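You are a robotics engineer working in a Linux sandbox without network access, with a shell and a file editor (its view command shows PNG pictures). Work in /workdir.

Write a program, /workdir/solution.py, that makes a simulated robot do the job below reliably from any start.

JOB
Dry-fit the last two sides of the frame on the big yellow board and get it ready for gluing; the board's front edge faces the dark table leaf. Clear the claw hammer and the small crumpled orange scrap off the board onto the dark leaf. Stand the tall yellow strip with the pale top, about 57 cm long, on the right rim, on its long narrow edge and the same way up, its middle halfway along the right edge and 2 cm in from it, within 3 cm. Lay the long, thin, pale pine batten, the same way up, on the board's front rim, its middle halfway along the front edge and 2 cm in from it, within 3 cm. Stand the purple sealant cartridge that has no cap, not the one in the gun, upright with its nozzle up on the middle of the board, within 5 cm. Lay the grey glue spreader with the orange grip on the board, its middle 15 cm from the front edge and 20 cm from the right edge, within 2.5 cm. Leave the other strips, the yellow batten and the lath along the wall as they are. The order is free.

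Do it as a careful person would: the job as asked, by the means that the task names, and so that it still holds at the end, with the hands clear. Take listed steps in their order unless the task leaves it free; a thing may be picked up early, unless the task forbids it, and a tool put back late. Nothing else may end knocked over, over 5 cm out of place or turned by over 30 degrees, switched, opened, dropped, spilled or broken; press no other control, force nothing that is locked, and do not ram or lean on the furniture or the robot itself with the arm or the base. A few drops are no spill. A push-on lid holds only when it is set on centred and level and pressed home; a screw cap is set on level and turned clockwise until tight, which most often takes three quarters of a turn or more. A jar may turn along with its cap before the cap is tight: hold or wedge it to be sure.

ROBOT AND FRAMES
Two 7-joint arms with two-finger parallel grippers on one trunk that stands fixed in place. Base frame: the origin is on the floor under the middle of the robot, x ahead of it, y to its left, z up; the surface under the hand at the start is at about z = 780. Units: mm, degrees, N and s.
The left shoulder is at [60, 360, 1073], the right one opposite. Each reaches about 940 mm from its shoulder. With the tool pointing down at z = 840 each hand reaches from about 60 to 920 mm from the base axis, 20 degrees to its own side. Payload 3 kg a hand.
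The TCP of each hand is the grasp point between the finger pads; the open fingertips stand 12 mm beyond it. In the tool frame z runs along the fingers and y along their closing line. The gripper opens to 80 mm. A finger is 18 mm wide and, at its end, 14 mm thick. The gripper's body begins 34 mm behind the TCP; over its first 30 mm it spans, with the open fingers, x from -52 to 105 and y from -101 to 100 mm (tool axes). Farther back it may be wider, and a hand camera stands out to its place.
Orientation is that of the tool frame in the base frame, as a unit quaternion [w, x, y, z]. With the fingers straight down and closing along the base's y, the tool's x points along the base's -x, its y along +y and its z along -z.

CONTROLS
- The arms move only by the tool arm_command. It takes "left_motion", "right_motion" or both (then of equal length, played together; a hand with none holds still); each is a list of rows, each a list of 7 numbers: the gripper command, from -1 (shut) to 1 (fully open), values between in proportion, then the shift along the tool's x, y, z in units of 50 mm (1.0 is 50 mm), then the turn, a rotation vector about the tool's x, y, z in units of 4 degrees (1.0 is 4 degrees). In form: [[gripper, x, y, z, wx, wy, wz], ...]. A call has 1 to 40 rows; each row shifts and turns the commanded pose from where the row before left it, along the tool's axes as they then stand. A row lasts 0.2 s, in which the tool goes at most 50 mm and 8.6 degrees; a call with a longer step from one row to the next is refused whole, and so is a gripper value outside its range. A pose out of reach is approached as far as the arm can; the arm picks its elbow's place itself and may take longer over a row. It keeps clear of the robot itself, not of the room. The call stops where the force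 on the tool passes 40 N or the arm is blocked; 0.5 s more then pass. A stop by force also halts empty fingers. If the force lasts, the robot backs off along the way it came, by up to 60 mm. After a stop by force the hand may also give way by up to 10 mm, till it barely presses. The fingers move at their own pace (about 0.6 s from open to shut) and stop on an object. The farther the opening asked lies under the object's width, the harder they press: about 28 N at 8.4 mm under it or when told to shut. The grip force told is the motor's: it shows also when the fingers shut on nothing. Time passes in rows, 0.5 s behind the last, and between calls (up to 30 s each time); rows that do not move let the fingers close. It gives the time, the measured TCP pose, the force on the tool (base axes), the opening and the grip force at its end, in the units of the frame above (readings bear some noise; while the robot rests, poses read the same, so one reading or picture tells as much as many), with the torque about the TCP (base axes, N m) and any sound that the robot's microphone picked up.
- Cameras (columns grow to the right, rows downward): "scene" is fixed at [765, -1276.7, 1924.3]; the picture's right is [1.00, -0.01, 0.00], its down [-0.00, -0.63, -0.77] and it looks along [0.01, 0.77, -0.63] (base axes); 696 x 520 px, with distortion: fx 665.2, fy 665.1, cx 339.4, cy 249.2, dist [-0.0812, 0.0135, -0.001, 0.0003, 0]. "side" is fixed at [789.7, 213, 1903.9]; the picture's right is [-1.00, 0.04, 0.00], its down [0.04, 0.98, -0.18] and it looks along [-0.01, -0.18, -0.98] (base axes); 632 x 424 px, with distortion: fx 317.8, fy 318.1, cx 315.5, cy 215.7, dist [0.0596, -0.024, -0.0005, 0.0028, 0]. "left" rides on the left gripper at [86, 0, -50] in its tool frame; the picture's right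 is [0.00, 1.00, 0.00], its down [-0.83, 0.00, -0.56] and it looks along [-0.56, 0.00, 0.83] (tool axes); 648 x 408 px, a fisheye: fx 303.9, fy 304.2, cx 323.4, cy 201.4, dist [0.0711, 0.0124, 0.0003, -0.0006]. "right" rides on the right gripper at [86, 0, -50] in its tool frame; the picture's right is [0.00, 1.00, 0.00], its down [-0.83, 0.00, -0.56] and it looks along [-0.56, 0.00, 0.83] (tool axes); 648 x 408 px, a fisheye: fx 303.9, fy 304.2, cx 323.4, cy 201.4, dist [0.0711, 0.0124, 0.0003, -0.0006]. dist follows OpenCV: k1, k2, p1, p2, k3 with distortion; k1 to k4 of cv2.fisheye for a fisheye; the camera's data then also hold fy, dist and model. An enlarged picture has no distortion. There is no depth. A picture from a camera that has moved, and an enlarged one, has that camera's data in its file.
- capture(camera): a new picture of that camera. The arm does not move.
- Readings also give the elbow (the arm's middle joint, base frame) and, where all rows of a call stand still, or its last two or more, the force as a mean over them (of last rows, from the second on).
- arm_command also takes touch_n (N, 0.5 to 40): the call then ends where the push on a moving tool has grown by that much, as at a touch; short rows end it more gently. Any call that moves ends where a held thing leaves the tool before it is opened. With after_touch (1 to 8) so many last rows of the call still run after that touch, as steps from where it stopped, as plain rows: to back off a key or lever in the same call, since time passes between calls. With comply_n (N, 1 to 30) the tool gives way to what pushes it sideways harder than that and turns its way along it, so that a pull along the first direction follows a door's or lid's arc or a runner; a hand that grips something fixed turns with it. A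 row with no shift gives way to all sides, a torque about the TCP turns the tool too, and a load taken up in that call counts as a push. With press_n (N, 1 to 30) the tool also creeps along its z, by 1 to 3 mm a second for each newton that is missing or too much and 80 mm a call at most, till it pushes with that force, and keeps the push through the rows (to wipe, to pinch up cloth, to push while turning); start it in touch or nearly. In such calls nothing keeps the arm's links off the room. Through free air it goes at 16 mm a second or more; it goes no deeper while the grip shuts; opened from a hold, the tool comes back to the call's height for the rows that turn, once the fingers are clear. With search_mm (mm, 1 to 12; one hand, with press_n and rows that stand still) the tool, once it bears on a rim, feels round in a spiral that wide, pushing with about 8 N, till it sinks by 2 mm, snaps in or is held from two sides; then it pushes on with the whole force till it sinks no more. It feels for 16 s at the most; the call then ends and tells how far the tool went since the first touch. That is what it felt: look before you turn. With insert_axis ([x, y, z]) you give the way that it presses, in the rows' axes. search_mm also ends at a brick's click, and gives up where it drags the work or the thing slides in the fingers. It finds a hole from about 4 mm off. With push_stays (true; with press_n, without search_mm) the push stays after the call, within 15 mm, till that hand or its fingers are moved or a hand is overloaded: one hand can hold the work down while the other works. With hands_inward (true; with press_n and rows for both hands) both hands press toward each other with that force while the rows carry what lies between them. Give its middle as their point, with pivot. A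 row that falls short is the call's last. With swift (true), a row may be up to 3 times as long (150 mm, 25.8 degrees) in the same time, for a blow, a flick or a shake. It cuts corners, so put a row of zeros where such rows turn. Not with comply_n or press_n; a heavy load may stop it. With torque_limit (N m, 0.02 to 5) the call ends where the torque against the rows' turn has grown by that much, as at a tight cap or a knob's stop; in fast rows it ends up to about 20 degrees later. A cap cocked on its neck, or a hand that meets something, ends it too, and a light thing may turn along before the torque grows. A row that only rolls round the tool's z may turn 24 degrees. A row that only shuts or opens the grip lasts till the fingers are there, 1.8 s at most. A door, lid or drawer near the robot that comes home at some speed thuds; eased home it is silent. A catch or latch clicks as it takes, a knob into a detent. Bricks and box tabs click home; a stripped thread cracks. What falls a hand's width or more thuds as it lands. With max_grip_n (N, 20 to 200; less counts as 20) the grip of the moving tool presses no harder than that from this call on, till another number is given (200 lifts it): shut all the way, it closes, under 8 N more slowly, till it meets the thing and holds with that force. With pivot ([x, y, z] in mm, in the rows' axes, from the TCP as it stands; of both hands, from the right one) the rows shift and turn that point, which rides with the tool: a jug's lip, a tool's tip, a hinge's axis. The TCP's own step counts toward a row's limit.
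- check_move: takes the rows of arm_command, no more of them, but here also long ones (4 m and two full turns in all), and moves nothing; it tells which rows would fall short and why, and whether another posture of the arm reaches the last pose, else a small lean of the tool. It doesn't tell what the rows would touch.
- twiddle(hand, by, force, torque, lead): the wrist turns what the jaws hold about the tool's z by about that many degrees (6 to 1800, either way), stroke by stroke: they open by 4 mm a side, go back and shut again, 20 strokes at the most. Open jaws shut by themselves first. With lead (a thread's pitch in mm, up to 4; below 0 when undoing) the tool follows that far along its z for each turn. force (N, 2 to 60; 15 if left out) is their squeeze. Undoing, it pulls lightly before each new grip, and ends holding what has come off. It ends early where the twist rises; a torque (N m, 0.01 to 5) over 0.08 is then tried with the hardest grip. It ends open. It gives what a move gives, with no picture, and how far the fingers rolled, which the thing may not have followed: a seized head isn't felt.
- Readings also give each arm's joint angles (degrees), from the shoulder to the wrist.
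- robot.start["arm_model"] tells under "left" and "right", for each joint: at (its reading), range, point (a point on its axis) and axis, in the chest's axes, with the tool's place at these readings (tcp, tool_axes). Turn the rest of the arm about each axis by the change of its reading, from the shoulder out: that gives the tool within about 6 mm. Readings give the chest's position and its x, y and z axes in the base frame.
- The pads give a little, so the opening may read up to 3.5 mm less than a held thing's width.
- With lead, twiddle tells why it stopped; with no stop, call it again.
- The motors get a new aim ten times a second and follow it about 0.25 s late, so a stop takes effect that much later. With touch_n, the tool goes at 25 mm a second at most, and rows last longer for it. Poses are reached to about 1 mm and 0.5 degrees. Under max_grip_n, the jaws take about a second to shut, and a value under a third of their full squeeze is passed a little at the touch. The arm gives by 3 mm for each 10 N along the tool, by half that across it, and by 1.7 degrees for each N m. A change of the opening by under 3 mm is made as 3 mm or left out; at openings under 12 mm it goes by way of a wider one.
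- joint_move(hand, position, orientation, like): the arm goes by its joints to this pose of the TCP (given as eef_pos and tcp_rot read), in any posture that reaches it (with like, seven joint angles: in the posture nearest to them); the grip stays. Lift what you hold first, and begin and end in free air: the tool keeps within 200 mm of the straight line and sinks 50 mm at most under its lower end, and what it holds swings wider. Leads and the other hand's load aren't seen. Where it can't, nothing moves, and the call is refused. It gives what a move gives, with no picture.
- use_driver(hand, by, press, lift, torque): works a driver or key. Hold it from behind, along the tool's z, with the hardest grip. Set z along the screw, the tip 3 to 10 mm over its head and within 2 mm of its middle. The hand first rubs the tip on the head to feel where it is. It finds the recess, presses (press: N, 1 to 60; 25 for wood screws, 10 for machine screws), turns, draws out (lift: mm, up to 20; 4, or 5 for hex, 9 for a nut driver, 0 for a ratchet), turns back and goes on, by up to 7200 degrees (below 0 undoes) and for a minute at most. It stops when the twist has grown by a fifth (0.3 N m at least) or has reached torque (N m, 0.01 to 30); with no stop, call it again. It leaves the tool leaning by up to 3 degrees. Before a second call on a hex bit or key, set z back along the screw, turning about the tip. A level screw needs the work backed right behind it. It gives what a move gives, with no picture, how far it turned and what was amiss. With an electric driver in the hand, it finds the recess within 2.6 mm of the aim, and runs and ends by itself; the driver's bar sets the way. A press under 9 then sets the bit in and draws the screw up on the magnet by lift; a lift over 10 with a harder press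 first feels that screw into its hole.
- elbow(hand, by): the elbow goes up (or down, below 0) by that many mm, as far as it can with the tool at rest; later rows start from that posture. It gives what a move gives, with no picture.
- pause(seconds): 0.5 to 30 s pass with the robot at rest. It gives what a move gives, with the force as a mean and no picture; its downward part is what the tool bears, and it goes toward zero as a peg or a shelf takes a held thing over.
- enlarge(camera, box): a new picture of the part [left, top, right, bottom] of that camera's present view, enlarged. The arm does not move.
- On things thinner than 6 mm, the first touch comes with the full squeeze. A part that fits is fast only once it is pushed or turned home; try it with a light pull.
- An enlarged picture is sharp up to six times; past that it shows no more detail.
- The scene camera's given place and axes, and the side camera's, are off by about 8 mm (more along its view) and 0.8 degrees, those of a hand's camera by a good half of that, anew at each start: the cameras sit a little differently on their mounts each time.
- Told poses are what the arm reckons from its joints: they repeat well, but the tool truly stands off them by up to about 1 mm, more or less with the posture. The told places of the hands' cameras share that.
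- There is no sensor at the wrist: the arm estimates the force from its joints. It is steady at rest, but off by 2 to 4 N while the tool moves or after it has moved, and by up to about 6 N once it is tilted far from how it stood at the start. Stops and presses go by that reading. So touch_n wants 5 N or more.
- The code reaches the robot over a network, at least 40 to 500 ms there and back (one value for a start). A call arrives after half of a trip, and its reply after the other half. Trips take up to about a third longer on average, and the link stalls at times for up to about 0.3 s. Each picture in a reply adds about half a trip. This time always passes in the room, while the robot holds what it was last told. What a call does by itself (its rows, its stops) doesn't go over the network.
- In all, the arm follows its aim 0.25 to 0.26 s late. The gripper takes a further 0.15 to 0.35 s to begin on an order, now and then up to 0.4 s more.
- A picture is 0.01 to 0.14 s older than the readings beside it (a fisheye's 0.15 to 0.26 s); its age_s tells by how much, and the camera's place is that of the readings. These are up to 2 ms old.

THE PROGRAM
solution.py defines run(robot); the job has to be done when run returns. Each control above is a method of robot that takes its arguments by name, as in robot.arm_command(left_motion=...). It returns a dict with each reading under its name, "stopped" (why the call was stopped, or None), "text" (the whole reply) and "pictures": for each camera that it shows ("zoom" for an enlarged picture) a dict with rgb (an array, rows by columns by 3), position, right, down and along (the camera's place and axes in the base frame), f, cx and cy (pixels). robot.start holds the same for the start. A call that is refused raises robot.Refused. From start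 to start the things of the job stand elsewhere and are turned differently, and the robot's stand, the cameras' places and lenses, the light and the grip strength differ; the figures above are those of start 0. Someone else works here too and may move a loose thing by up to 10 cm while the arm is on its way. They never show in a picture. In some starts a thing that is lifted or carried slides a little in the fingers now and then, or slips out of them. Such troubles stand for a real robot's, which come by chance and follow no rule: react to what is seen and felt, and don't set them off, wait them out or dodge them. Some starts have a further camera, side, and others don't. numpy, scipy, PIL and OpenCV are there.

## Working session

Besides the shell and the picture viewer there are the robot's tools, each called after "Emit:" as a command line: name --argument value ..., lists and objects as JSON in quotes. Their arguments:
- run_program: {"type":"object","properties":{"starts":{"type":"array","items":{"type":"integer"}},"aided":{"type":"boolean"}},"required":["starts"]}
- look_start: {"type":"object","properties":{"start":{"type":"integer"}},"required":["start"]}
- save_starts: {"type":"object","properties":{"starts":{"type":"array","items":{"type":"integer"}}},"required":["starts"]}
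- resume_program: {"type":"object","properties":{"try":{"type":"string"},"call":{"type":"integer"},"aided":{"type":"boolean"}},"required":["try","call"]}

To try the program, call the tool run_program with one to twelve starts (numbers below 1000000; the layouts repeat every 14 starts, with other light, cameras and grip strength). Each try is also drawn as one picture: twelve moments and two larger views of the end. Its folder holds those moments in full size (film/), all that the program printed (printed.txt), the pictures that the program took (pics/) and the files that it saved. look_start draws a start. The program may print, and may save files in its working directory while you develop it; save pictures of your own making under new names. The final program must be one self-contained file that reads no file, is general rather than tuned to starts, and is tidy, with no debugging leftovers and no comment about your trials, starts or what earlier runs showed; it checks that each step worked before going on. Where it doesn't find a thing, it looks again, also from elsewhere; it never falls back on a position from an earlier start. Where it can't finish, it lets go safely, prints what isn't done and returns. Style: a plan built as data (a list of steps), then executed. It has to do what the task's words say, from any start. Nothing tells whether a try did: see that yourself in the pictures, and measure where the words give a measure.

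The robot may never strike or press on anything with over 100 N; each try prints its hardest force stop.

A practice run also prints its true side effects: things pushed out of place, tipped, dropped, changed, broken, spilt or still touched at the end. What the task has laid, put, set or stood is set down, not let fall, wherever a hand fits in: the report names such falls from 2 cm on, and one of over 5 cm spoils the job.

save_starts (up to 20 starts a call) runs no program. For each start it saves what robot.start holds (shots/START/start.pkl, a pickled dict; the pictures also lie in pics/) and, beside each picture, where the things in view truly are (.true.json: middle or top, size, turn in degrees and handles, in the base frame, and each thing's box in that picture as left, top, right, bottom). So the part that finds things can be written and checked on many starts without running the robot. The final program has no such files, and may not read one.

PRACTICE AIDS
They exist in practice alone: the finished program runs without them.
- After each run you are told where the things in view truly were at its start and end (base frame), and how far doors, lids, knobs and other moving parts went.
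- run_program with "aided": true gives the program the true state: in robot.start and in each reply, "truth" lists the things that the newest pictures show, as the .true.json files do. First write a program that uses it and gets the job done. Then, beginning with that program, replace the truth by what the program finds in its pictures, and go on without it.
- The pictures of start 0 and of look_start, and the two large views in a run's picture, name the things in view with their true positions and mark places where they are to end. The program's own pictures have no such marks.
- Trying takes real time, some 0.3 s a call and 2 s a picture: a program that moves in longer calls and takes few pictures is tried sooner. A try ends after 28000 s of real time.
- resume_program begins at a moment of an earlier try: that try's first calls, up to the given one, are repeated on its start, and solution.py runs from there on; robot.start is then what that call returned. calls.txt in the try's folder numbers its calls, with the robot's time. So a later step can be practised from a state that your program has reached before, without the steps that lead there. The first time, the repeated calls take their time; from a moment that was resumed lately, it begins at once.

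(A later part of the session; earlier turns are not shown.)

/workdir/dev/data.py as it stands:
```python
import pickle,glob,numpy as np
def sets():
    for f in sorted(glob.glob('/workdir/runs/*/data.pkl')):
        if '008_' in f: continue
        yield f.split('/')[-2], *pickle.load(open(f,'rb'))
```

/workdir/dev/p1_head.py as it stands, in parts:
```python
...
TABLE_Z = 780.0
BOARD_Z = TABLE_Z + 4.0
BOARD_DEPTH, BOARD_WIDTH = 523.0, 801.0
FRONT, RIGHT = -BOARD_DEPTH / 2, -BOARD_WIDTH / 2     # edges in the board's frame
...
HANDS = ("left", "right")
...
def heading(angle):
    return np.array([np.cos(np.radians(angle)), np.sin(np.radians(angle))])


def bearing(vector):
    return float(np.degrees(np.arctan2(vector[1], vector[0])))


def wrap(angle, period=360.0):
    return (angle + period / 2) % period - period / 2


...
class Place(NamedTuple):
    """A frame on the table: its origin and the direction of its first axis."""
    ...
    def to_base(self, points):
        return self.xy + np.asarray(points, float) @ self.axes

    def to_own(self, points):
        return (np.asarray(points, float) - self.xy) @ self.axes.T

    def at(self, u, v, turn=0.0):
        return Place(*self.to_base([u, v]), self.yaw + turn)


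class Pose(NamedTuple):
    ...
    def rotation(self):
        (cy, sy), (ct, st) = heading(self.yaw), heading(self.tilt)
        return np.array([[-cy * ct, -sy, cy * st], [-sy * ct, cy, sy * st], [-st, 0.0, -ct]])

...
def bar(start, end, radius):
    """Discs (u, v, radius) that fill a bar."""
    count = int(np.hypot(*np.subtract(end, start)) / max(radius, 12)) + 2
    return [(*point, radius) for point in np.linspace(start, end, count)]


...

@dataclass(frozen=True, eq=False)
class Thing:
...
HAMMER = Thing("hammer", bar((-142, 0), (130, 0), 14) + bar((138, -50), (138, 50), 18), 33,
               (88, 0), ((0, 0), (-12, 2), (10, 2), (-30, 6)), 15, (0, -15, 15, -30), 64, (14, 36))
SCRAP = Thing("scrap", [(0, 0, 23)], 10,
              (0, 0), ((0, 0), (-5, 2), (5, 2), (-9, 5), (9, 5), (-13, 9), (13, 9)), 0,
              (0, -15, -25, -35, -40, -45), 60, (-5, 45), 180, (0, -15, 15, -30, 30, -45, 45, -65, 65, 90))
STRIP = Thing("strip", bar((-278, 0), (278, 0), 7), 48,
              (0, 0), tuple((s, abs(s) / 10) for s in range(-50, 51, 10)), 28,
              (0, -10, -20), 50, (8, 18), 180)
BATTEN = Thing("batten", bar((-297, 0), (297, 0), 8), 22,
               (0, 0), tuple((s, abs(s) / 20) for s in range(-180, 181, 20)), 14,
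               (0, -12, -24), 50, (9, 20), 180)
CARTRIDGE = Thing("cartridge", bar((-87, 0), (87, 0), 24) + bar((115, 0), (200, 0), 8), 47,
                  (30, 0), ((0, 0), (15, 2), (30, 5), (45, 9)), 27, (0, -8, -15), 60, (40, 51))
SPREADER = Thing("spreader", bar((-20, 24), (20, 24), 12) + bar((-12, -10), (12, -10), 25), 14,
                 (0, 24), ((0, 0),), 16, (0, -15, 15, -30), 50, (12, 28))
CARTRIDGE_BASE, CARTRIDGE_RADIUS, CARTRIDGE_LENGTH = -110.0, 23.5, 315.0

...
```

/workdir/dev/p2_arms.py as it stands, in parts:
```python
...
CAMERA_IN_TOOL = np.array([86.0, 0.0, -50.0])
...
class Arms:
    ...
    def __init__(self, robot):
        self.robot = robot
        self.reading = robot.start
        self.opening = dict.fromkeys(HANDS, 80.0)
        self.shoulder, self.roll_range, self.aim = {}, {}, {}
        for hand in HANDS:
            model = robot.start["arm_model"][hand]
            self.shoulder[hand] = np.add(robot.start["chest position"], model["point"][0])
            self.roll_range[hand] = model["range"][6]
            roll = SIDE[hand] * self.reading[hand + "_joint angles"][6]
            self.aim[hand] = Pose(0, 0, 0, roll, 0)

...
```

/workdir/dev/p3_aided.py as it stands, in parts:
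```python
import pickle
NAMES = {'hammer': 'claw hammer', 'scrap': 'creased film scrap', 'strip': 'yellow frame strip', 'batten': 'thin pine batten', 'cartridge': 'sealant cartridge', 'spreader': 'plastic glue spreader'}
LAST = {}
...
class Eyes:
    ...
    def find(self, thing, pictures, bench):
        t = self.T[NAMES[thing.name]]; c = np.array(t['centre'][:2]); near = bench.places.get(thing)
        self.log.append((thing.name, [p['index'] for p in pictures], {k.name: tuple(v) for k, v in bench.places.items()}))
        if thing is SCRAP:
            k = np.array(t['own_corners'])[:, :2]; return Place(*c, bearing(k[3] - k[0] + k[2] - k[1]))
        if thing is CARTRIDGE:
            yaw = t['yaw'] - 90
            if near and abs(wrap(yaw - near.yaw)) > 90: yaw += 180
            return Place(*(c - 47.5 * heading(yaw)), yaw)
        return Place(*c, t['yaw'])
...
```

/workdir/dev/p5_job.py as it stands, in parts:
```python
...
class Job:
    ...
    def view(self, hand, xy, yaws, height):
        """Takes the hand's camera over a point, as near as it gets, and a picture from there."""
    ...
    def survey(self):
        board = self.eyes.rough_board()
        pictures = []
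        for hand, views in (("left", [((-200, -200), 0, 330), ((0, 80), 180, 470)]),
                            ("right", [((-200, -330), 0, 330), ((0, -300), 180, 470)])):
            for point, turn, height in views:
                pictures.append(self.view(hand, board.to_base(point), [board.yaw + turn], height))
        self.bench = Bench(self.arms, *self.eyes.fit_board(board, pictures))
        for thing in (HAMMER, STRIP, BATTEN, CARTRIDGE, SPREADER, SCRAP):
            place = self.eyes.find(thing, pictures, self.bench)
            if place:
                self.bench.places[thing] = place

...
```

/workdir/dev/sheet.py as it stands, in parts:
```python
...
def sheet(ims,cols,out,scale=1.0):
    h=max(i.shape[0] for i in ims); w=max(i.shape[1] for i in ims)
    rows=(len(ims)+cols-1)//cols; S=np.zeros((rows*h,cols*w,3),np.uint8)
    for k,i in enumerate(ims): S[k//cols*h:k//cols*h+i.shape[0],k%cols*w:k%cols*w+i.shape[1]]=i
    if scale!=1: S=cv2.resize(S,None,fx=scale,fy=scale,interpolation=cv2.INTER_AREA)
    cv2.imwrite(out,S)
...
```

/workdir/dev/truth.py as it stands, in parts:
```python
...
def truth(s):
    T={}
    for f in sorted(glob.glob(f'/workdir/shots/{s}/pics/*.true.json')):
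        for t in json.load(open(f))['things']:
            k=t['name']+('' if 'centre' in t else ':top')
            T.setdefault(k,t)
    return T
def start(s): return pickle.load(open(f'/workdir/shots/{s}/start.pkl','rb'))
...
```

View /tmp/a.png

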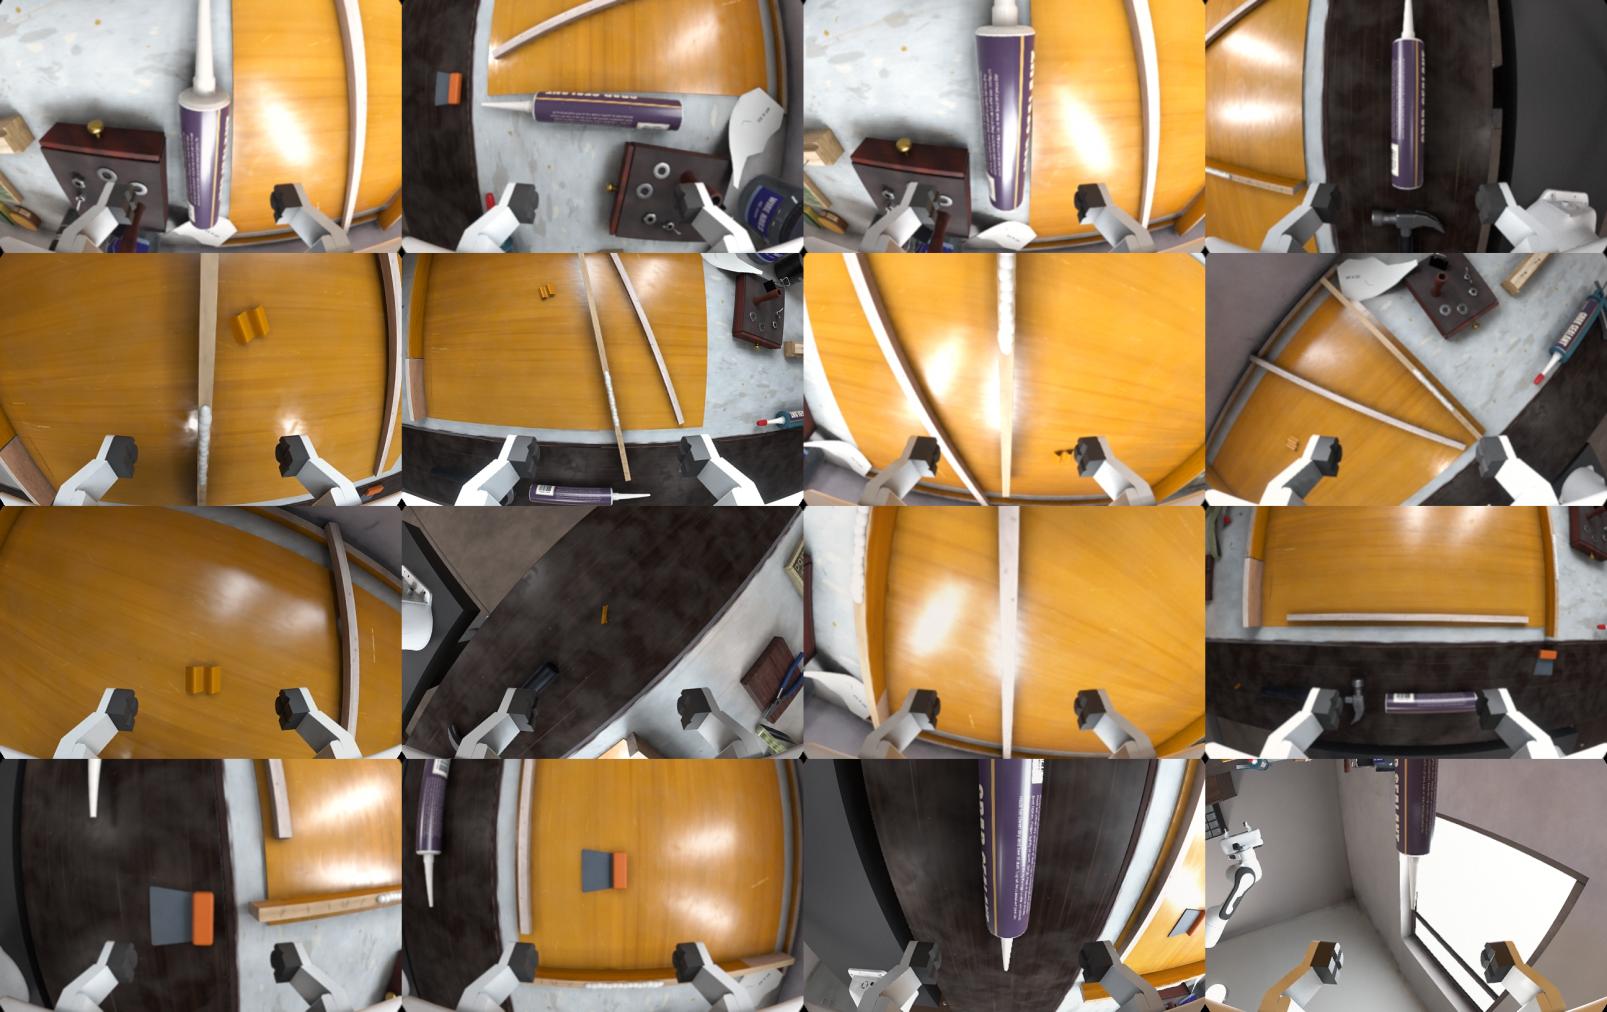

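```bash
cd /workdir/dev; cat > p3_eyes.py <<'EOF'


# ---------------------------------------------------------------- seeing

FINGER_BOXES = [((-12, 37, -10), (12, 58, 15)), ((-14, 40, -36), (14, 72, -6)), ((-21, 0, -70), (21, 104, -31))]


class Picture:
    """A camera's picture, with the camera's place put right by a shift and a turn in its own axes."""

    def __init__(self, shot, camera, correction):
        self.shot, self.camera = shot, camera
        self.told = np.array(shot["position"]), np.column_stack([shot["right"], shot["down"], shot["along"]])
        self.position, self.axes = self.corrected(correction)
        rgb = cv2.GaussianBlur(np.asarray(shot["rgb"], np.float32), (3, 3), 0.6)
        self.layers = np.dstack([np.log(rgb + 10), np.ones(rgb.shape[:2], np.float32)])

    def corrected(self, correction):
        position, axes = self.told
        return position + axes @ correction[:3], axes @ Rotation.from_rotvec(correction[3:], degrees=True).as_matrix()

    def pixels(self, points):
        """Column and row of base-frame points; far outside the picture for those out of view."""
        shot = self.shot
        x, y, z = np.moveaxis((points - self.position) @ self.axes, -1, 0)
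        k, off_axis = shot.get("dist", np.zeros(5)), np.hypot(x, y) + 1e-9
        angle = np.minimum(np.arctan2(off_axis, z), 1.4)
        if shot.get("model") == "fisheye":
            radius, limit = angle * np.polyval([*k[3::-1], 1], angle ** 2), 1.08
        else:
            radius, limit = np.tan(angle) * np.polyval([k[4], k[1], k[0], 1], np.tan(angle) ** 2), 0.93
        pixels = np.stack([shot["cx"] + shot["f"] * radius * x / off_axis,
                           shot["cy"] + shot.get("fy", shot["f"]) * radius * y / off_axis], -1)
        return pixels.astype(np.float32), angle < limit

    def hide_hand(self, position, rotation):
        """Marks the open fingers and the palm as not seen."""
        hidden = np.zeros(self.layers.shape[:2], np.uint8)
        for (low, high), side in itertools.product(FINGER_BOXES, (1, -1)):
            box = np.array(list(itertools.product(*np.linspace(low, high, 5).T))) * (1, side, 1)
            outline = cv2.convexHull(self.pixels(position + box @ rotation.T)[0])
            cv2.fillConvexPoly(hidden, outline.astype(np.int32), 1)
        self.layers[..., 3] = 1 - hidden

    def sample(self, points):
        """Log red, green and blue, and whether it is seen, for a grid of base-frame points."""
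        pixels, in_view = self.pixels(points)
        layers = cv2.remap(self.layers, pixels, None, cv2.INTER_LINEAR)
        layers[..., 3] = in_view & (layers[..., 3] > 0.99)
        return layers


def grid(frame, us, vs, z):
    """Base-frame points on a level grid of a frame: rows along its first axis."""
    xy = frame.to_base(np.stack(np.meshgrid(us, vs, indexing="ij"), -1))
    return np.dstack([xy, np.full(xy.shape[:2], z)])


def span(reach, step):
    return step * np.arange(-int(reach / step), int(reach / step) + 1)


def yellowness(layers):
    red, green, blue = np.moveaxis(layers[..., :3], -1, 0)
    return np.clip((green - blue - 0.15) / 0.3, 0, 1) * (red > green) * (red > np.log(80))


def rough_board(pictures, near, reach):
    """Where a rectangle of the board's size covers most yellow and has least of it around."""
    step, best = 6.0, (-np.inf, near)
    for turn in span(12, 1.5):
        frame = near.at(0, 0, turn)
        us, vs = span(reach - FRONT + 50, step), span(reach - RIGHT + 50, step)
        views = [picture.sample(grid(frame, us, vs, BOARD_Z)) for picture in pictures]
        yellow = np.max([yellowness(view) * view[..., 3] for view in views], 0).astype(np.float32)
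        inner, outer = (cv2.boxFilter(yellow, -1, (int((BOARD_WIDTH + rim) / step) | 1, int((BOARD_DEPTH + rim) / step) | 1),
                                      normalize=False, borderType=cv2.BORDER_CONSTANT) for rim in (0, 70))
        score = 2 * inner - outer
        i, j = np.unravel_index(score.argmax(), score.shape)
        if score[i, j] > best[0]:
            best = score[i, j], frame.at(us[i], vs[j])
    return best[1] if best[0] * step ** 2 > 0.15 * BOARD_DEPTH * BOARD_WIDTH else None


def edge_rays(picture, board):
    """Rays, in the camera's axes, to points of the board's front, back and right edges, each with
    that edge's outward direction and its distance from the middle."""
    found = []
    for turn, distance, half in ((180, -FRONT, -RIGHT), (0, -FRONT, -RIGHT), (-90, -RIGHT, -FRONT)):
        points = grid(board.at(0, 0, turn), distance + span(24, 0.5), span(half - 15, 3), BOARD_Z)
        layers = picture.sample(points)
        red, blue = np.exp(layers[..., 0]), np.exp(layers[..., 2])
        warmth = cv2.GaussianBlur(red - blue, (3, 0), 1, sigmaY=2)
        drop = -np.gradient(warmth, axis=0)
        for j, i in enumerate(drop[12:-12].argmax(0) + 12):
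            if layers[i - 12:i + 13, j, 3].all() and warmth[i - 12, j] > 60 and abs(warmth[i + 12, j]) < 30:
                found.append([*((points[i, j] - picture.position) @ picture.axes), *heading(turn), distance])
    return np.array(found).reshape(-1, 6)


def fit_board(pictures, board):
    """The board's place and each hand camera's correction that bring all views of its edges together."""
    rays = [edge_rays(picture, board) for picture in pictures]

    def unpack(values):
        return board.at(*values[:3]), dict(zip(HANDS, values[3:].reshape(2, 6)))

    def misfit(values):
        frame, corrections = unpack(values)
        misses = [values[3:] / np.tile([4, 4, 4, 0.4, 0.4, 0.4], 2) * 3]
        for picture, found in zip(pictures, rays):
            position, axes = picture.corrected(corrections[picture.camera])
            ways = found[:, :3] @ axes.T
            points = position[:2] + ways[:, :2] * (BOARD_Z - position[2]) / ways[:, 2:]
            miss = (frame.to_own(points) * found[:, 3:5]).sum(1) - found[:, 5]
            misses.append(miss / (1 + miss ** 2 / 2) ** 0.35)
        return np.concatenate(misses)

    fit = least_squares(misfit, np.zeros(15))
    DEBUG['fit'] = [len(r) for r in rays], np.abs(fit.fun[12:]).mean()
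    return unpack(fit.x)
EOF
cat > vis.py <<'EOF'
import sys,time; sys.path.insert(0,'/workdir/dev')
from data import *; from truth import *; from sheet import sheet
DEBUG={}
exec(''.join(open('/workdir/dev/'+f).read() for f in ('p1_head.py','p2_arms.py','p3_eyes.py')))
np.set_printoptions(precision=1,suppress=True,linewidth=200)
CAM_AXES=np.array([[0,1,0],[-0.8290,0,-0.5592],[-0.5592,0,0.8290]]).T
def pic(p,corr=None):
    P=Picture(p,p['camera'],np.zeros(6))
    if p['camera'] in HANDS:
        R=P.told[1]@CAM_AXES.T; pos=P.told[0]-R@CAMERA_IN_TOOL
        if corr: P=Picture(p,p['camera'],corr[p['camera']])
        P.hide_hand(pos,R)
    P.truth=p.get('truth')
    return P
def tboard(T):
    t=T['yellow board:top']; return Place(*t['top'][:2],t['yaw']+90)
def calib(pics):
    k=[p for p in pics if 'index' in p]
    b=rough_board([pic(p) for p in pics if p['camera'] not in HANDS and 'index' not in p],Place(750,0,0),500)
    P=[pic(p) for p in k[:4]]
    b1=rough_board(P,b,60)
    b2,corr=fit_board(P,b1)
    return k,b,b1,b2,corr
EOF
cat > t1.py <<'EOF'
from vis import *
import os
for s in sorted(map(int,os.listdir('/workdir/shots'))):
    S=start(s); T=tboard(truth(s)); t=time.time()
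    b=rough_board([pic(dict(S['pictures']['scene'],camera='scene'))],Place(750,0,0),500)
    b2=rough_board([pic(dict(p,camera=c)) for c,p in S['pictures'].items() if c not in HANDS],Place(750,0,0),500)
    print(s,b and np.subtract(b,T).round(),b2 and np.subtract(b2,T).round(),end=' | ')
print()
for n,pics,log in sets():
    t=time.time(); k,b,b1,b2,corr=calib(pics); T=tboard(k[3]['truth'])
    print(n,np.subtract(b,T),np.subtract(b1,T),np.subtract(b2,T),corr['left'],corr['right'],DEBUG['fit'],'%.1f'%(time.time()-t))
EOF
python3 t1.py
```

```text
0 [-24.  -5.   0.] [-8. -7. -2.] | 1 [ 3. -4.  0.] [ -9. -10.   0.] | 2 [-1. 10.  0.] [ 5. 10.  0.] | 3 [  6. -13.  -2.] [ -6. -12.  -2.] | 4 [-11.  14.   0.] [-11.  -4.   0.] | 5 [-1.  0.  0.] [-7.  6.  0.] | 6 [ 17. -20.   0.] [ -0. -10.  -2.] | 7 [   7. -156.    2.] [ -2. -18.   2.] | 8 [-7. -6.  0.] [ -7. -12.   0.] | 9 [-11.  30.   0.] [-11.   0.   0.] | 10 [ -5. -10.   0.] [ -5. -10.   0.] | 11 [ 2. 15.  0.] [-3.  9. -2.] | 12 [6. 9. 0.] [-6. -3.  0.] | 13 [  5. -10.   0.] [ -1. -10.   0.] | 14 [-1.  8.  0.] [-1.  8.  0.] | 15 [-9.  2.  0.] [-9. -4.  0.] | 16 [-7. 16.  0.] [-7. -2.  0.] | 17 [-11.   6.   0.] [-11.   6.   0.] | 18 [-5. 14.  0.] [ -5. -10.   0.] | 19 [17.  0.  0.] [ 5.  4. -2.] | 20 [-12. -15.   0.] [-12.  -9.   0.] | 21 [ 3. -2.  0.] [-3.  4.  0.] | 22 [ 6. -1.  0.] [-6. -1.  0.] | 23 [ -5. -36.   0.] [ -5. -30.   0.] | 24 [-23.   8.   0.] [-9.  8.  2.] | 25 [ 2. 21. -2.] [ 1. 10.  0.] | 26 [ -6. -13.   2.] [ -0. -13.   2.] | 27 [-7. -4.  0.] [-7. -4.  0.] | 1000 [ 0. -9.  0.] [ 0. -3.  0.] | 1001 [-33.  58.   0.] [-3. -2.  0.] | 50003 [-23.   6.  -2.] [-17.   0.   0.] | 77777 [ -9. -14.   0.] [ -9. -14.   0.] | 123456 [19.  8.  0.] [ 5.  7. -2.] | 999999 [-15.  -2.   0.] [-15.  -2.   0.] | 
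009_start0 [-7.9 -6.6 -1.5] [-1.9 -6.6  0. ] [ 1.9 -0.7 -0.2] [-1.8  0.8  1.5 -0.1  0.2 -0.2] [ 0.  -0.8 -4.4 -0.1 -0.5  0. ] ([292, 505, 266, 557], np.float64(0.3106259738154047)) 0.8
009_start1 [ -9. -10.   0.] [-3.  2.  0.] [-0.1 -0.3 -0.1] [ 3.7 -0.2 -5.2 -0.2  0.2  0.3] [ 5.6  6.9  2.3 -0.2 -0.2  0.2] ([91, 477, 250, 557], np.float64(0.2516021937156608)) 0.9
010_start0 [-7.9 -6.6 -1.5] [-1.9 -6.6  0. ] [ 1.7 -0.6 -0.2] [-1.5  0.6  1.7 -0.1  0.2 -0.2] [ 0.4 -0.1 -4.1 -0.1 -0.5  0. ] ([294, 506, 266, 555], np.float64(0.3368902432363145)) 1.0
010_start2 [ 5. 10.  0.] [-1. -2.  0.] [ 1.6  0.6 -0.3] [ 2.7  1.1 -7.9 -0.1 -0.1  0.3] [-1.5  4.9 -0.3  0.3 -0.2  0.9] ([276, 515, 247, 556], np.float64(0.3135090134195697)) 1.0
010_start3 [ -5.8 -12.4  -1.5] [0.2 5.6 0. ] [ 0.8  0.6 -0.1] [ 8.7  3.8 -7.4 -0.   0.2  0.6] [ 1.6  3.7 -9.9 -0.4  0.4 -0.4] ([277, 512, 268, 559], np.float64(0.3204352899627263)) 1.0
010_start4 [-11.  -4.   0.] [-5.  2.  0.] [ 0.5  0.2 -0. ] [-1.7 -0.9  4.1  0.5  0.3 -0.1] [ 4.1  1.  -2.9  0.  -0.2  0.3] ([285, 505, 274, 538], np.float64(0.3217199382971938)) 1.0
```

```bash
cd /workdir/dev; cat >> vis.py <<'EOF'
NAMES = {'hammer': 'claw hammer', 'scrap': 'creased film scrap', 'strip': 'yellow frame strip', 'batten': 'thin pine batten', 'cartridge': 'sealant cartridge', 'spreader': 'plastic glue spreader'}
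THINGS={t.name:t for t in (HAMMER,SCRAP,STRIP,BATTEN,CARTRIDGE,SPREADER)}
def tplace(thing,T,near=None):
    t=T[NAMES[thing.name]]; c=np.array(t['centre'][:2])
    if thing is SCRAP:
        k=np.array(t['own_corners'])[:,:2]; return Place(*c,bearing(k[3]-k[0]+k[2]-k[1]))
    if thing is CARTRIDGE:
        yaw=t['yaw']-90
        if near and abs(wrap(yaw-near[2]))>90: yaw+=180
        return Place(*(c-47.5*heading(yaw)),yaw)
    return Place(*c,t['yaw'])
def show(P,frame,ru,rv,z,step,tick=20):
    L=P.sample(grid(frame,span(ru,step),span(rv,step),z)); im=np.clip(np.exp(L[...,:3])-10,0,255)*(0.4+0.6*L[...,3:])
    im=np.ascontiguousarray(im.astype(np.uint8).transpose(1,0,2)[::-1,:,::-1])
    h,w=im.shape[:2]
    if tick:
      for u in span(ru,tick):
        for v in span(rv,tick): cv2.circle(im,(int(w//2+u/step),int(h//2-v/step)),2 if u==0 or v==0 else 1,(0,255,0) if u%100==0 else (0,0,255),-1)
    return im
EOF
cat > t2.py <<'EOF'
from vis import *
n,pics,log=[s for s in sets() if s[0]=='010_start4'][0]
k,b,b1,b2,corr=calib(pics)
P=lambda i:pic(k[i],corr)
ims=[show(P(4),tplace(HAMMER,k[4]['truth']),200,80,18,0.5),show(P(5),tplace(HAMMER,k[5]['truth']),200,80,14,0.5),
 show(P(7),tplace(CARTRIDGE,k[7]['truth']),220,80,36,0.55) if 0 else show(P(7),tplace(CARTRIDGE,k[7]['truth']).at(40,0),200,80,BOARD_Z+30,0.5)]
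ims[0]=show(P(4),tplace(HAMMER,k[4]['truth']),200,80,BOARD_Z+18,0.5); ims[1]=show(P(5),tplace(HAMMER,k[5]['truth']),200,80,TABLE_Z+18,0.5)
ims.append(np.hstack([show(P(18),tplace(SPREADER,k[18]['truth']),50,40,TABLE_Z+10,0.25,10),show(P(14),tplace(SCRAP,k[14]['truth']),50,40,BOARD_Z+5,0.25,10)]))
sheet(ims,2,'/tmp/a.png')
EOF
python3 t2.py
```

```text
(no output)
```

View /tmp/a.png

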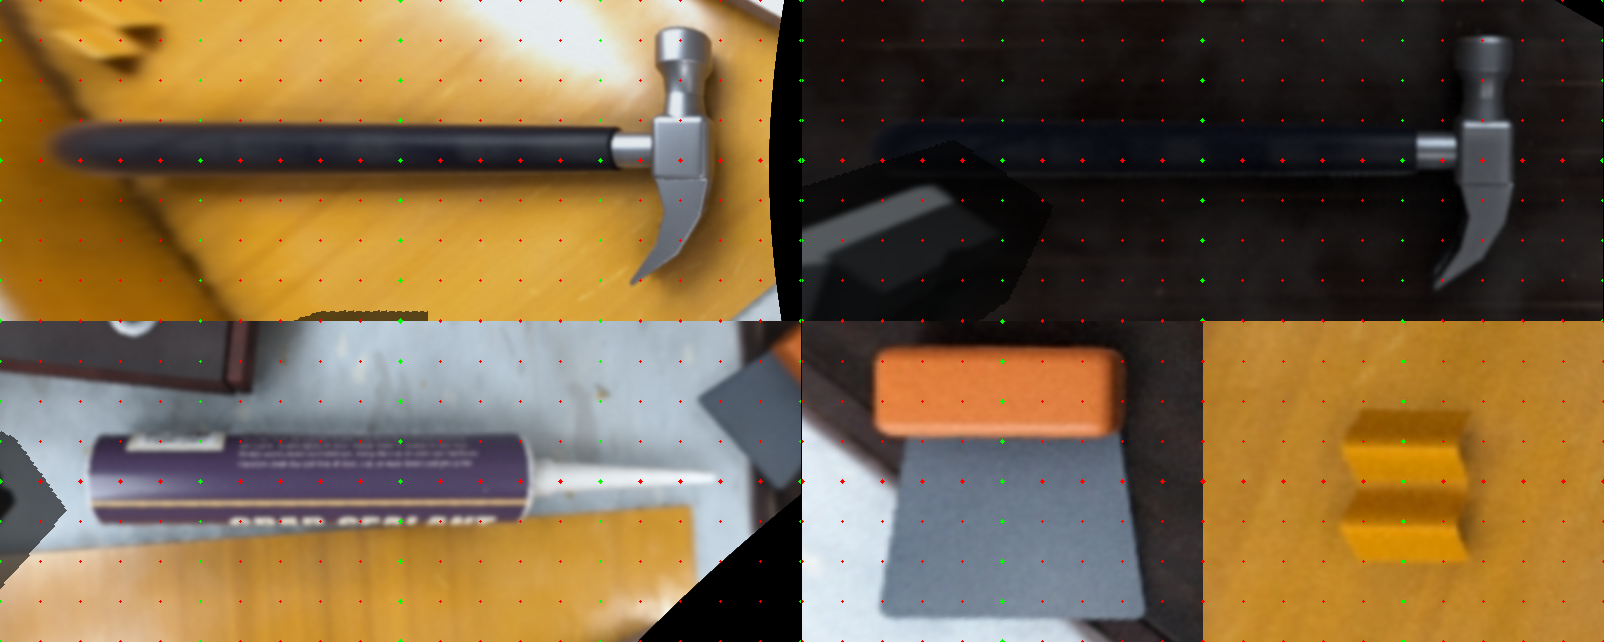

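```bash
cd /workdir/dev; python3 - <<'EOF'
s=open('p1_head.py').read()
a=s.index('@dataclass(frozen=True, eq=False)'); b=s.index('CARTRIDGE_BASE, ')
s=s[:a]+'''PALE, DARK, PURPLE, ORANGE, COOL = (0, 0, 1), (-1, 0, 0), (0.3, -1, 0.7), (1, -1, 0), (-1, 0, 1)


class Part(NamedTuple):
    """A bar of a thing that stands out from both its sides in a mix of log red, green and blue."""
    tint: tuple
    contrast: float          # a modest contrast in that tint
    middle: tuple
    length: float
    width: float
    weight: float = 1.0
    across: bool = False


@dataclass(frozen=True, eq=False)
class Thing:
    """A thing as it lies, in its own frame; the fingers close across its first axis."""
    name: str
    discs: list              # its footprint
    height: float
    parts: tuple             # how it looks from above
    seen_at: float           # the height of those parts
    grip_at: tuple           # the best point to hold it
    grip_shifts: tuple       # other points along its axis, each with how much worse it is
    grip_z: float            # the TCP's height over its underside
    tilts: tuple
    opening: float
    held: tuple              # the openings that mean it is held
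    period: int = 360        # the turn after which it is the same again
    skews: tuple = (0,)      # how far the hand may be turned against it

    @property
    def extent(self):
        return max(np.hypot(u, v) + radius for u, v, radius in self.discs)

    def columns(self, place, z):
        discs = np.array(self.discs)
        return np.column_stack([place.to_base(discs[:, :2]), discs[:, 2], np.full(len(discs), z)])


HAMMER = Thing(
    "hammer", bar((-142, 0), (130, 0), 14) + bar((138, -50), (138, 45), 18), height=33,
    parts=(Part(DARK, 0.25, (-25, 0), 264, 23, 0.6), Part(PALE, 0.2, (141, 5), 100, 25, 0.4, across=True)), seen_at=20,
    grip_at=(88, 0), grip_shifts=((0, 0), (-12, 2), (10, 2), (-30, 6)), grip_z=15,
    tilts=(0, -15, 15, -30), opening=64, held=(14, 36))
SCRAP = Thing(
    "scrap", [(0, 0, 23)], height=10, parts=(), seen_at=6,
    grip_at=(0, 0), grip_shifts=((0, 0), (-5, 2), (5, 2), (-9, 5), (9, 5), (-13, 9), (13, 9)), grip_z=0,
    tilts=(0, -15, -25, -35, -40, -45), opening=60, held=(-5, 45), period=180,
    skews=(0, -15, 15, -30, 30, -45, 45, -65, 65, 90))
STRIP = Thing(
    "strip", bar((-278, 0), (278, 0), 7), height=48,
    parts=(Part(PALE, 0.2, (0, 0), 570, 13),), seen_at=43,
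    grip_at=(0, 0), grip_shifts=tuple((s, abs(s) / 10) for s in range(-50, 51, 10)), grip_z=28,
    tilts=(0, -10, -20), opening=50, held=(8, 18), period=180)
BATTEN = Thing(
    "batten", bar((-297, 0), (297, 0), 8), height=22,
    parts=(Part(PALE, 0.2, (0, 0), 610, 16),), seen_at=13,
    grip_at=(0, 0), grip_shifts=tuple((s, abs(s) / 20) for s in range(-180, 181, 20)), grip_z=14,
    tilts=(0, -12, -24), opening=50, held=(9, 20), period=180)
CARTRIDGE = Thing(
    "cartridge", bar((-87, 0), (87, 0), 24) + bar((115, 0), (200, 0), 8), height=47,
    parts=(Part(PURPLE, 0.06, (-2, 0), 216, 46, 0.75), Part((0.5, 0, 0.5), 0.1, (150, 0), 80, 13, 0.25)), seen_at=33,
    grip_at=(30, 0), grip_shifts=((0, 0), (15, 2), (30, 5), (45, 9)), grip_z=27,
    tilts=(0, -8, -15), opening=66, held=(40, 51))
SPREADER = Thing(
    "spreader", bar((-20, 24), (20, 24), 12) + bar((-12, -10), (12, -10), 25), height=14,
    parts=(Part(ORANGE, 0.12, (0, 23), 58, 22, 0.6), Part(COOL, 0.12, (0, -11), 58, 45, 0.4)), seen_at=9,
    grip_at=(0, 24), grip_shifts=((0, 0),), grip_z=16,
    tilts=(0, -15, 15, -30), opening=50, held=(12, 28))
'''+s[b:]
open('p1_head.py','w').write(s)
EOF
cat >> p3_eyes.py <<'EOF'


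def level_map(picture, frame, reach, step, z, hidden):
    """The picture laid flat at a height around a frame; the columns in hidden count as not seen."""
    ticks = span(reach, step)
    layers = picture.sample(grid(frame, ticks, ticks, z))
    seen, eye = np.ascontiguousarray(layers[..., 3]), picture.position
    for x, y, radius, top in hidden:
        for level in np.linspace(TABLE_Z, top, 3):
            scale = (eye[2] - z) / max(eye[2] - level, 20)
            u, v = frame.to_own(eye[:2] + scale * ((x, y) - eye[:2])) / step + len(ticks) // 2
            cv2.circle(seen, (round(v), round(u)), round((scale * radius + 3) / step), 0, -1)
    layers[..., 3] = seen
    return layers


def turned(layers, angle, rows, columns):
    """The middle of a level map in a frame that is turned by the angle against the map's."""
    (cosine, sine), middle = heading(angle), layers.shape[0] // 2
    turn = np.array([[cosine, sine], [-sine, cosine]])
    warp = np.column_stack([turn, middle - turn @ (columns, rows)])
    return cv2.warpAffine(layers, warp, (2 * columns + 1, 2 * rows + 1), flags=cv2.INTER_LINEAR | cv2.WARP_INVERSE_MAP)


def mean_along(image, size, axis):
    """The mean over a window of any size, centred on each cell."""
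    weights = np.clip(size / 2 + 0.5 - np.abs(span(size / 2 + 0.5, 1)), 0, 1)
    return cv2.filter2D(image, -1, np.expand_dims(weights / weights.sum(), 1 - axis), borderType=cv2.BORDER_CONSTANT)


def part_score(layers, part, step, any_colour):
    """For a thing at each cell of a map, how well this part of it shows; what is not seen counts nothing."""
    sideways = 0 if part.across else 1
    inner, outer = mean_along(layers, 0.8 * part.width / step, sideways), mean_along(layers, 5 / step, sideways)
    offset = round((part.width / 2 + 4.5) / step)
    contrast, seen = np.inf, inner[..., 3] > 0.99
    for side in (np.roll(outer, offset, sideways), np.roll(outer, -offset, sideways)):
        change = inner - side
        standing_out = change @ np.float32([*part.tint, 0])
        if any_colour:
            standing_out = np.maximum(standing_out, 2 * np.abs(change @ np.float32([1, 0, -1, 0])))
        contrast, seen = np.minimum(contrast, standing_out), seen & (side[..., 3] > 0.99)
    contrast = np.maximum(contrast, 0)
    votes = (contrast / (contrast + part.contrast) - 0.4) * seen
    score = mean_along(votes, part.length / step, 1 - sideways)
    return part.weight * np.roll(score, [-round(offset / step) for offset in part.middle], (0, 1))


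def match(thing, pictures, frame, reach, turns, step, hidden, bias, fine):
    """The best score of a thing within a reach (along, across) of a frame, and its place there."""
    extent = np.abs(np.array(thing.discs)[:, :2]).max(0) + 45
    rows, columns = ((extent + reach) / step).astype(int)
    size = min(np.hypot(*(extent + reach)), thing.extent + 25 + max(reach))
    maps = [level_map(picture, frame, size, step, TABLE_Z + thing.seen_at + 2, hidden) for picture in pictures]
    us, vs = span(reach[0], step), span(reach[1], step)
    window = np.ix_(rows + np.round(us / step).astype(int), columns + np.round(vs / step).astype(int))
    best = -np.inf, frame
    for turn in turns:
        views = [turned(layers, turn, rows, columns) for layers in maps]
        score = sum(part_score(view, part, step, fine and thing.period == 180) for view in views for part in thing.parts)
        score = score[window] + bias(grid(frame.at(0, 0, turn), us, vs, 0)[..., :2])
        i, j = np.unravel_index(score.argmax(), score.shape)
        if score[i, j] > best[0]:
            best = score[i, j], frame.at(0, 0, turn).at(us[i], vs[j])
    return best


def find_shape(thing, pictures, frame, reach, hidden, bias):
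    """Tries the thing's parts at every place and turn, coarsely and then finely."""
    width = min(part.width for part in thing.parts[:1])
    step, turn = min(width / 3.5, 6), min(np.degrees(0.45 * width / thing.extent), 10)
    score, place = match(thing, pictures, frame, (reach, reach), np.arange(0, thing.period, turn), step, hidden, bias, False)
    DEBUG['score'] = score
    if score < 0.1:
        return None
    return match(thing, pictures, place, (35, 8), span(turn, turn / 6), 1.0, hidden, bias, True)[1]
EOF
cat > t3.py <<'EOF'
from vis import *
def obst(places,but):
    c=[THINGS[n].columns(Place(*p),BOARD_Z+THINGS[n].height) for n,p in places.items() if n!=but]
    return np.vstack(c) if c else np.zeros((0,4))
only=sys.argv[1:]
for n,pics,log in sets():
    k,b,b1,board,corr=calib(pics); byi={p['index']:p for p in k}; out={}
    for name,idx,places in log:
        th=THINGS[name]
        if name=='scrap' or (only and name not in only): continue
        P=[pic(byi[i],corr) for i in idx]; near=places.get(name); T=tplace(th,P[-1].truth,near)
        if th is HAMMER: T=T.at(0,5)
        def bias(xy):
            u,v=np.moveaxis(board.to_own(xy),-1,0)
            return np.where((u<250)&(u>-560)&(v>-640)&((v<370)|(u<-300)),0,-9)-(np.linalg.norm(xy-near[:2],axis=-1)/5000 if near else 0)
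        t=time.time()
        f=find_shape(th,P,Place(*near) if near else board.at(-150,-130),130 if near else 520,obst(places,name),bias)
        out.setdefault(name,[]).append('%.2f'%DEBUG['score']+(' (%d %d %.1f)'%(*T.to_own(f.xy),wrap(f.yaw-T.yaw,th.period)) if f else ' NONE')+' %.0fs'%(time.time()-t))
    print(n)
    for a,b in out.items(): print('  ',a[:6],' | '.join(b),flush=True)
EOF
timeout 570 python3 t3.py
```

```text
009_start0
   hammer 0.93 (-2 0 -0.3) 3s | 0.24 (0 -3 -0.6) 0s
   strip 0.16 (-1 0 -0.9) 12s
   batten 0.50 (19 -1 0.3) 7s
   cartri 0.08 NONE 1s
   spread 0.72 (-3 3 -0.2) 1s
009_start1
   hammer 0.61 (0 0 -0.7) 3s | 0.27 (1 -4 -0.6) 0s | 0.10 NONE 0s
   strip 0.50 (2 -2 -0.4) 13s | 0.13 (0 -1 -1.2) 1s | 0.23 (94 0 0.0) 1s | 0.22 (0 1 0.0) 1s | 0.22 (0 0 0.0) 1s
   batten 0.60 (15 0 0.4) 7s | 0.19 (0 -1 -0.6) 1s | 0.47 (0 0 0.2) 1s
   cartri 0.15 (-4 11 -6.0) 2s | 0.18 (-12 -1 1.0) 0s | 0.26 (-3 0 0.0) 0s | 0.18 (-11 0 0.0) 0s | 0.26 (-3 0 0.0) 0s | 0.17 (-12 -2 1.0) 0s | 0.27 (-1 0 0.0) 0s | 0.28 (4 0 0.0) 0s
   spread 0.69 (0 0 3.3) 1s | 0.27 (0 1 -3.3) 0s | 0.25 (0 0 -1.0) 0s
010_start0
   hammer 0.91 (-2 0 -0.3) 3s | 0.24 (-1 -4 -0.6) 0s | 0.01 NONE 0s
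   strip 0.22 (-1 3 0.2) 13s | 0.17 (0 1 -0.1) 1s | 0.22 (95 1 -0.1) 1s | 0.12 (-15 -2 -0.6) 1s | 0.20 (0 0 -0.2) 1s
   batten 0.50 (19 0 0.2) 7s | 0.25 (0 0 0.0) 1s | 0.46 (0 -1 -0.6) 1s
   cartri 0.08 NONE 1s | 0.16 (-23 -2 0.2) 0s | 0.30 (-2 0 -0.8) 0s | 0.19 (-5 -2 0.0) 0s | 0.32 (-2 0 0.0) 0s | 0.33 (6 2 1.0) 0s
   spread 0.70 (-4 3 -0.2) 1s | 0.30 (2 2 0.0) 0s | 0.30 (0 1 -1.0) 0s
010_start2
   hammer 0.74 (-2 0 -0.4) 3s | 0.26 (1 -4 0.0) 0s | 0.03 NONE 0s
   strip 0.33 (-3 2 0.3) 14s | 0.22 (1 -1 -0.3) 1s | 0.19 (95 0 -0.5) 1s | 0.12 (0 0 0.0) 1s | 0.19 (-9 0 -0.4) 1s
   batten 0.55 (19 0 0.1) 7s | 0.16 (0 1 -0.5) 1s | 0.42 (4 1 -0.8) 1s
   cartri 0.10 NONE 2s | 0.18 (-26 -1 -0.8) 0s | 0.31 (-2 -1 -0.8) 0s | 0.21 (-3 -1 0.0) 0s | 0.31 (-3 0 0.0) 0s | 0.29 (3 1 0.0) 0s
   spread 0.96 (-7 2 -0.3) 1s | 0.28 (-1 4 0.0) 0s | 0.15 (0 2 0.0) 0s
010_start3
   hammer 0.89 (-2 0 0.4) 3s | 0.24 (-1 -4 -0.7) 1s | 0.10 NONE 0s
   strip 0.36 (-2 2 0.3) 13s | 0.19 (0 1 0.0) 1s | 0.22 (95 2 0.0) 1s | 0.09 NONE 1s | 0.22 (2 0 0.0) 1s
   batten 0.63 (18 0 0.1) 8s | 0.21 (0 -1 -0.9) 1s | 0.47 (0 -1 0.2) 1s
   cartri 0.11 (-3 0 -2.2) 3s | 0.16 (-95 -2 -1.0) 0s | 0.33 (-3 -1 0.0) 0s | 0.21 (-6 -2 0.0) 0s | 0.32 (-4 -1 0.0) 0s | 0.33 (2 3 1.0) 0s
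   spread 0.63 (-4 2 -2.8) 1s | 0.34 (1 0 3.3) 0s | 0.09 NONE 0s
010_start4
   hammer 0.94 (-1 0 -0.1) 4s | 0.20 (0 -2 -0.6) 0s | 0.08 NONE 0s
   strip 0.42 (-1 3 0.4) 14s | 0.19 (0 -1 0.0) 1s | 0.22 (95 0 0.2) 1s | 0.13 (-19 1 0.0) 1s | 0.22 (0 0 0.4) 1s
   batten 0.66 (17 0 0.4) 8s | 0.25 (-20 0 -0.7) 1s | 0.41 (8 1 0.0) 1s
   cartri 0.09 NONE 2s | 0.16 (-26 -1 0.2) 0s | 0.31 (-3 0 0.0) 0s | 0.18 (-6 -2 0.0) 0s | 0.31 (-3 0 1.0) 0s | 0.26 (4 0 1.0) 0s
   spread 0.27 (-145 67 137.0) 1s | 0.24 (2 0 3.3) 0s | 0.32 (0 0 0.0) 0s
```

```bash
cd /workdir/dev; cat > t4.py <<'EOF'
from vis import *
name=sys.argv[1]; th=THINGS[name]; ims=[]
for n,pics,log in sets():
    if n not in sys.argv[2:]: continue
    k,b,b1,board,corr=calib(pics); byi={p['index']:p for p in k}
    for nm,idx,places in log:
        if nm!=name: continue
        for i in idx:
            P=pic(byi[i],corr); T=tplace(th,P.truth,places.get(name))
            im=show(P,T,th.extent+70,30 if th.period==180 else 50,TABLE_Z+th.seen_at+2,0.9 if th.period==180 else 1.4,0)
            if im.mean()<8: continue
            h,w=im.shape[:2]
            for e in (-1,1): cv2.line(im,(int(w//2+e*th.parts[0].length/2/(0.9 if th.period==180 else 1.4)),0),(int(w//2+e*th.parts[0].length/2/(0.9 if th.period==180 else 1.4)),12),(0,0,255),2)
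            cv2.putText(im,'%s %d'%(n[-1],i-k[0]['index']),(0,12),0,.45,(0,255,0)); ims.append(im)
sheet(ims,2 if th.period==180 else 4,'/tmp/a.png')
EOF
python3 t4.py strip 010_start0 010_start3 009_start1
```

```text
(no output)
```

View /tmp/a.png

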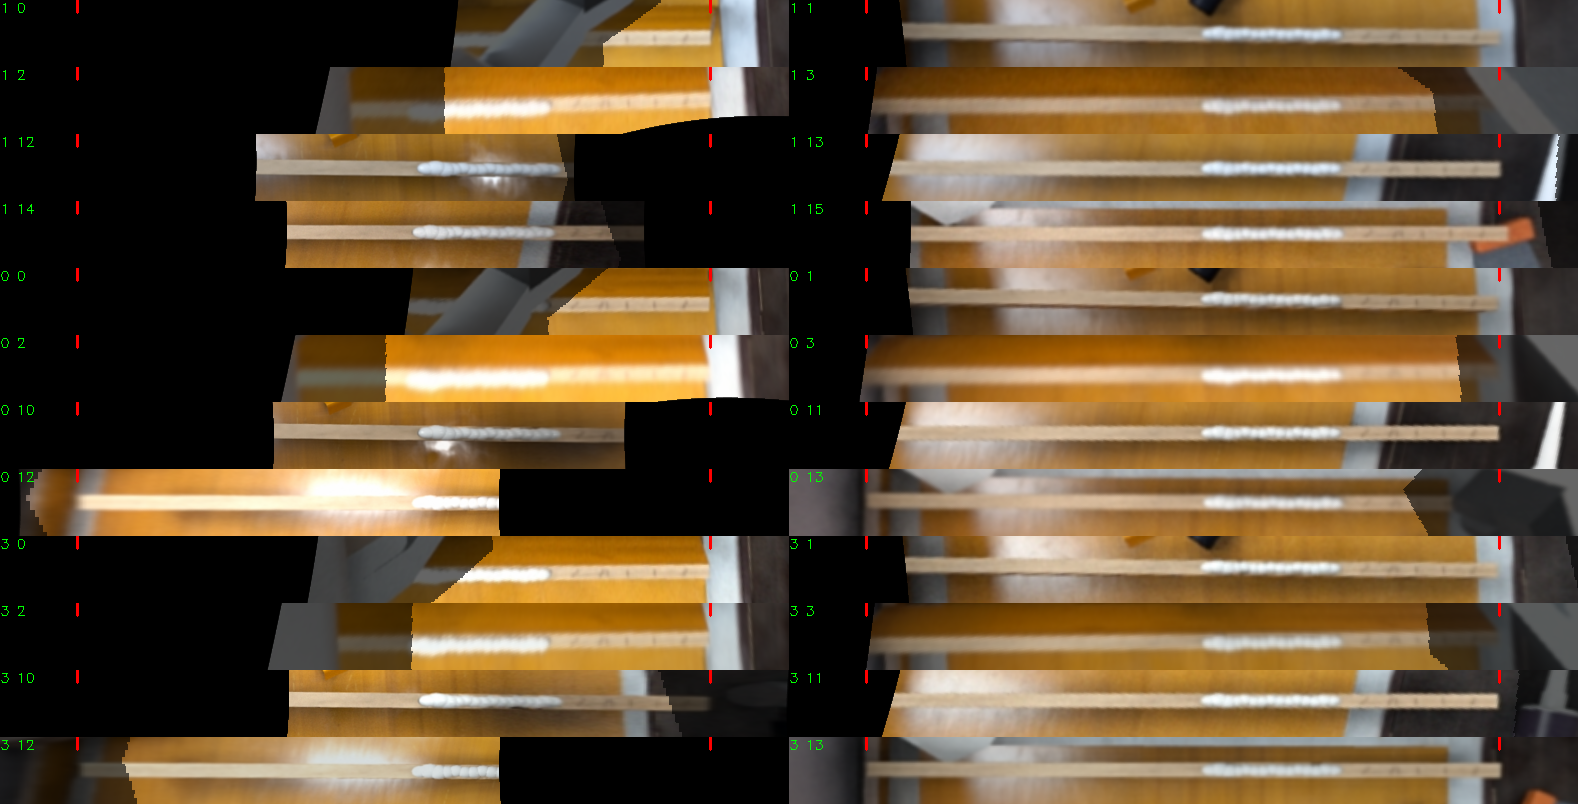

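```bash
cd /workdir/dev; python3 t4.py cartridge 010_start0 010_start3; cp /tmp/a.png /tmp/b.png; python3 t4.py spreader 010_start4 010_start3 010_start2;  python3 -c "
import cv2,numpy as np
a=cv2.imread('/tmp/a.png'); b=cv2.imread('/tmp/b.png'); from sheet import sheet; sheet([b,a],1,'/tmp/a.png')"
```

```text
(no output)
```

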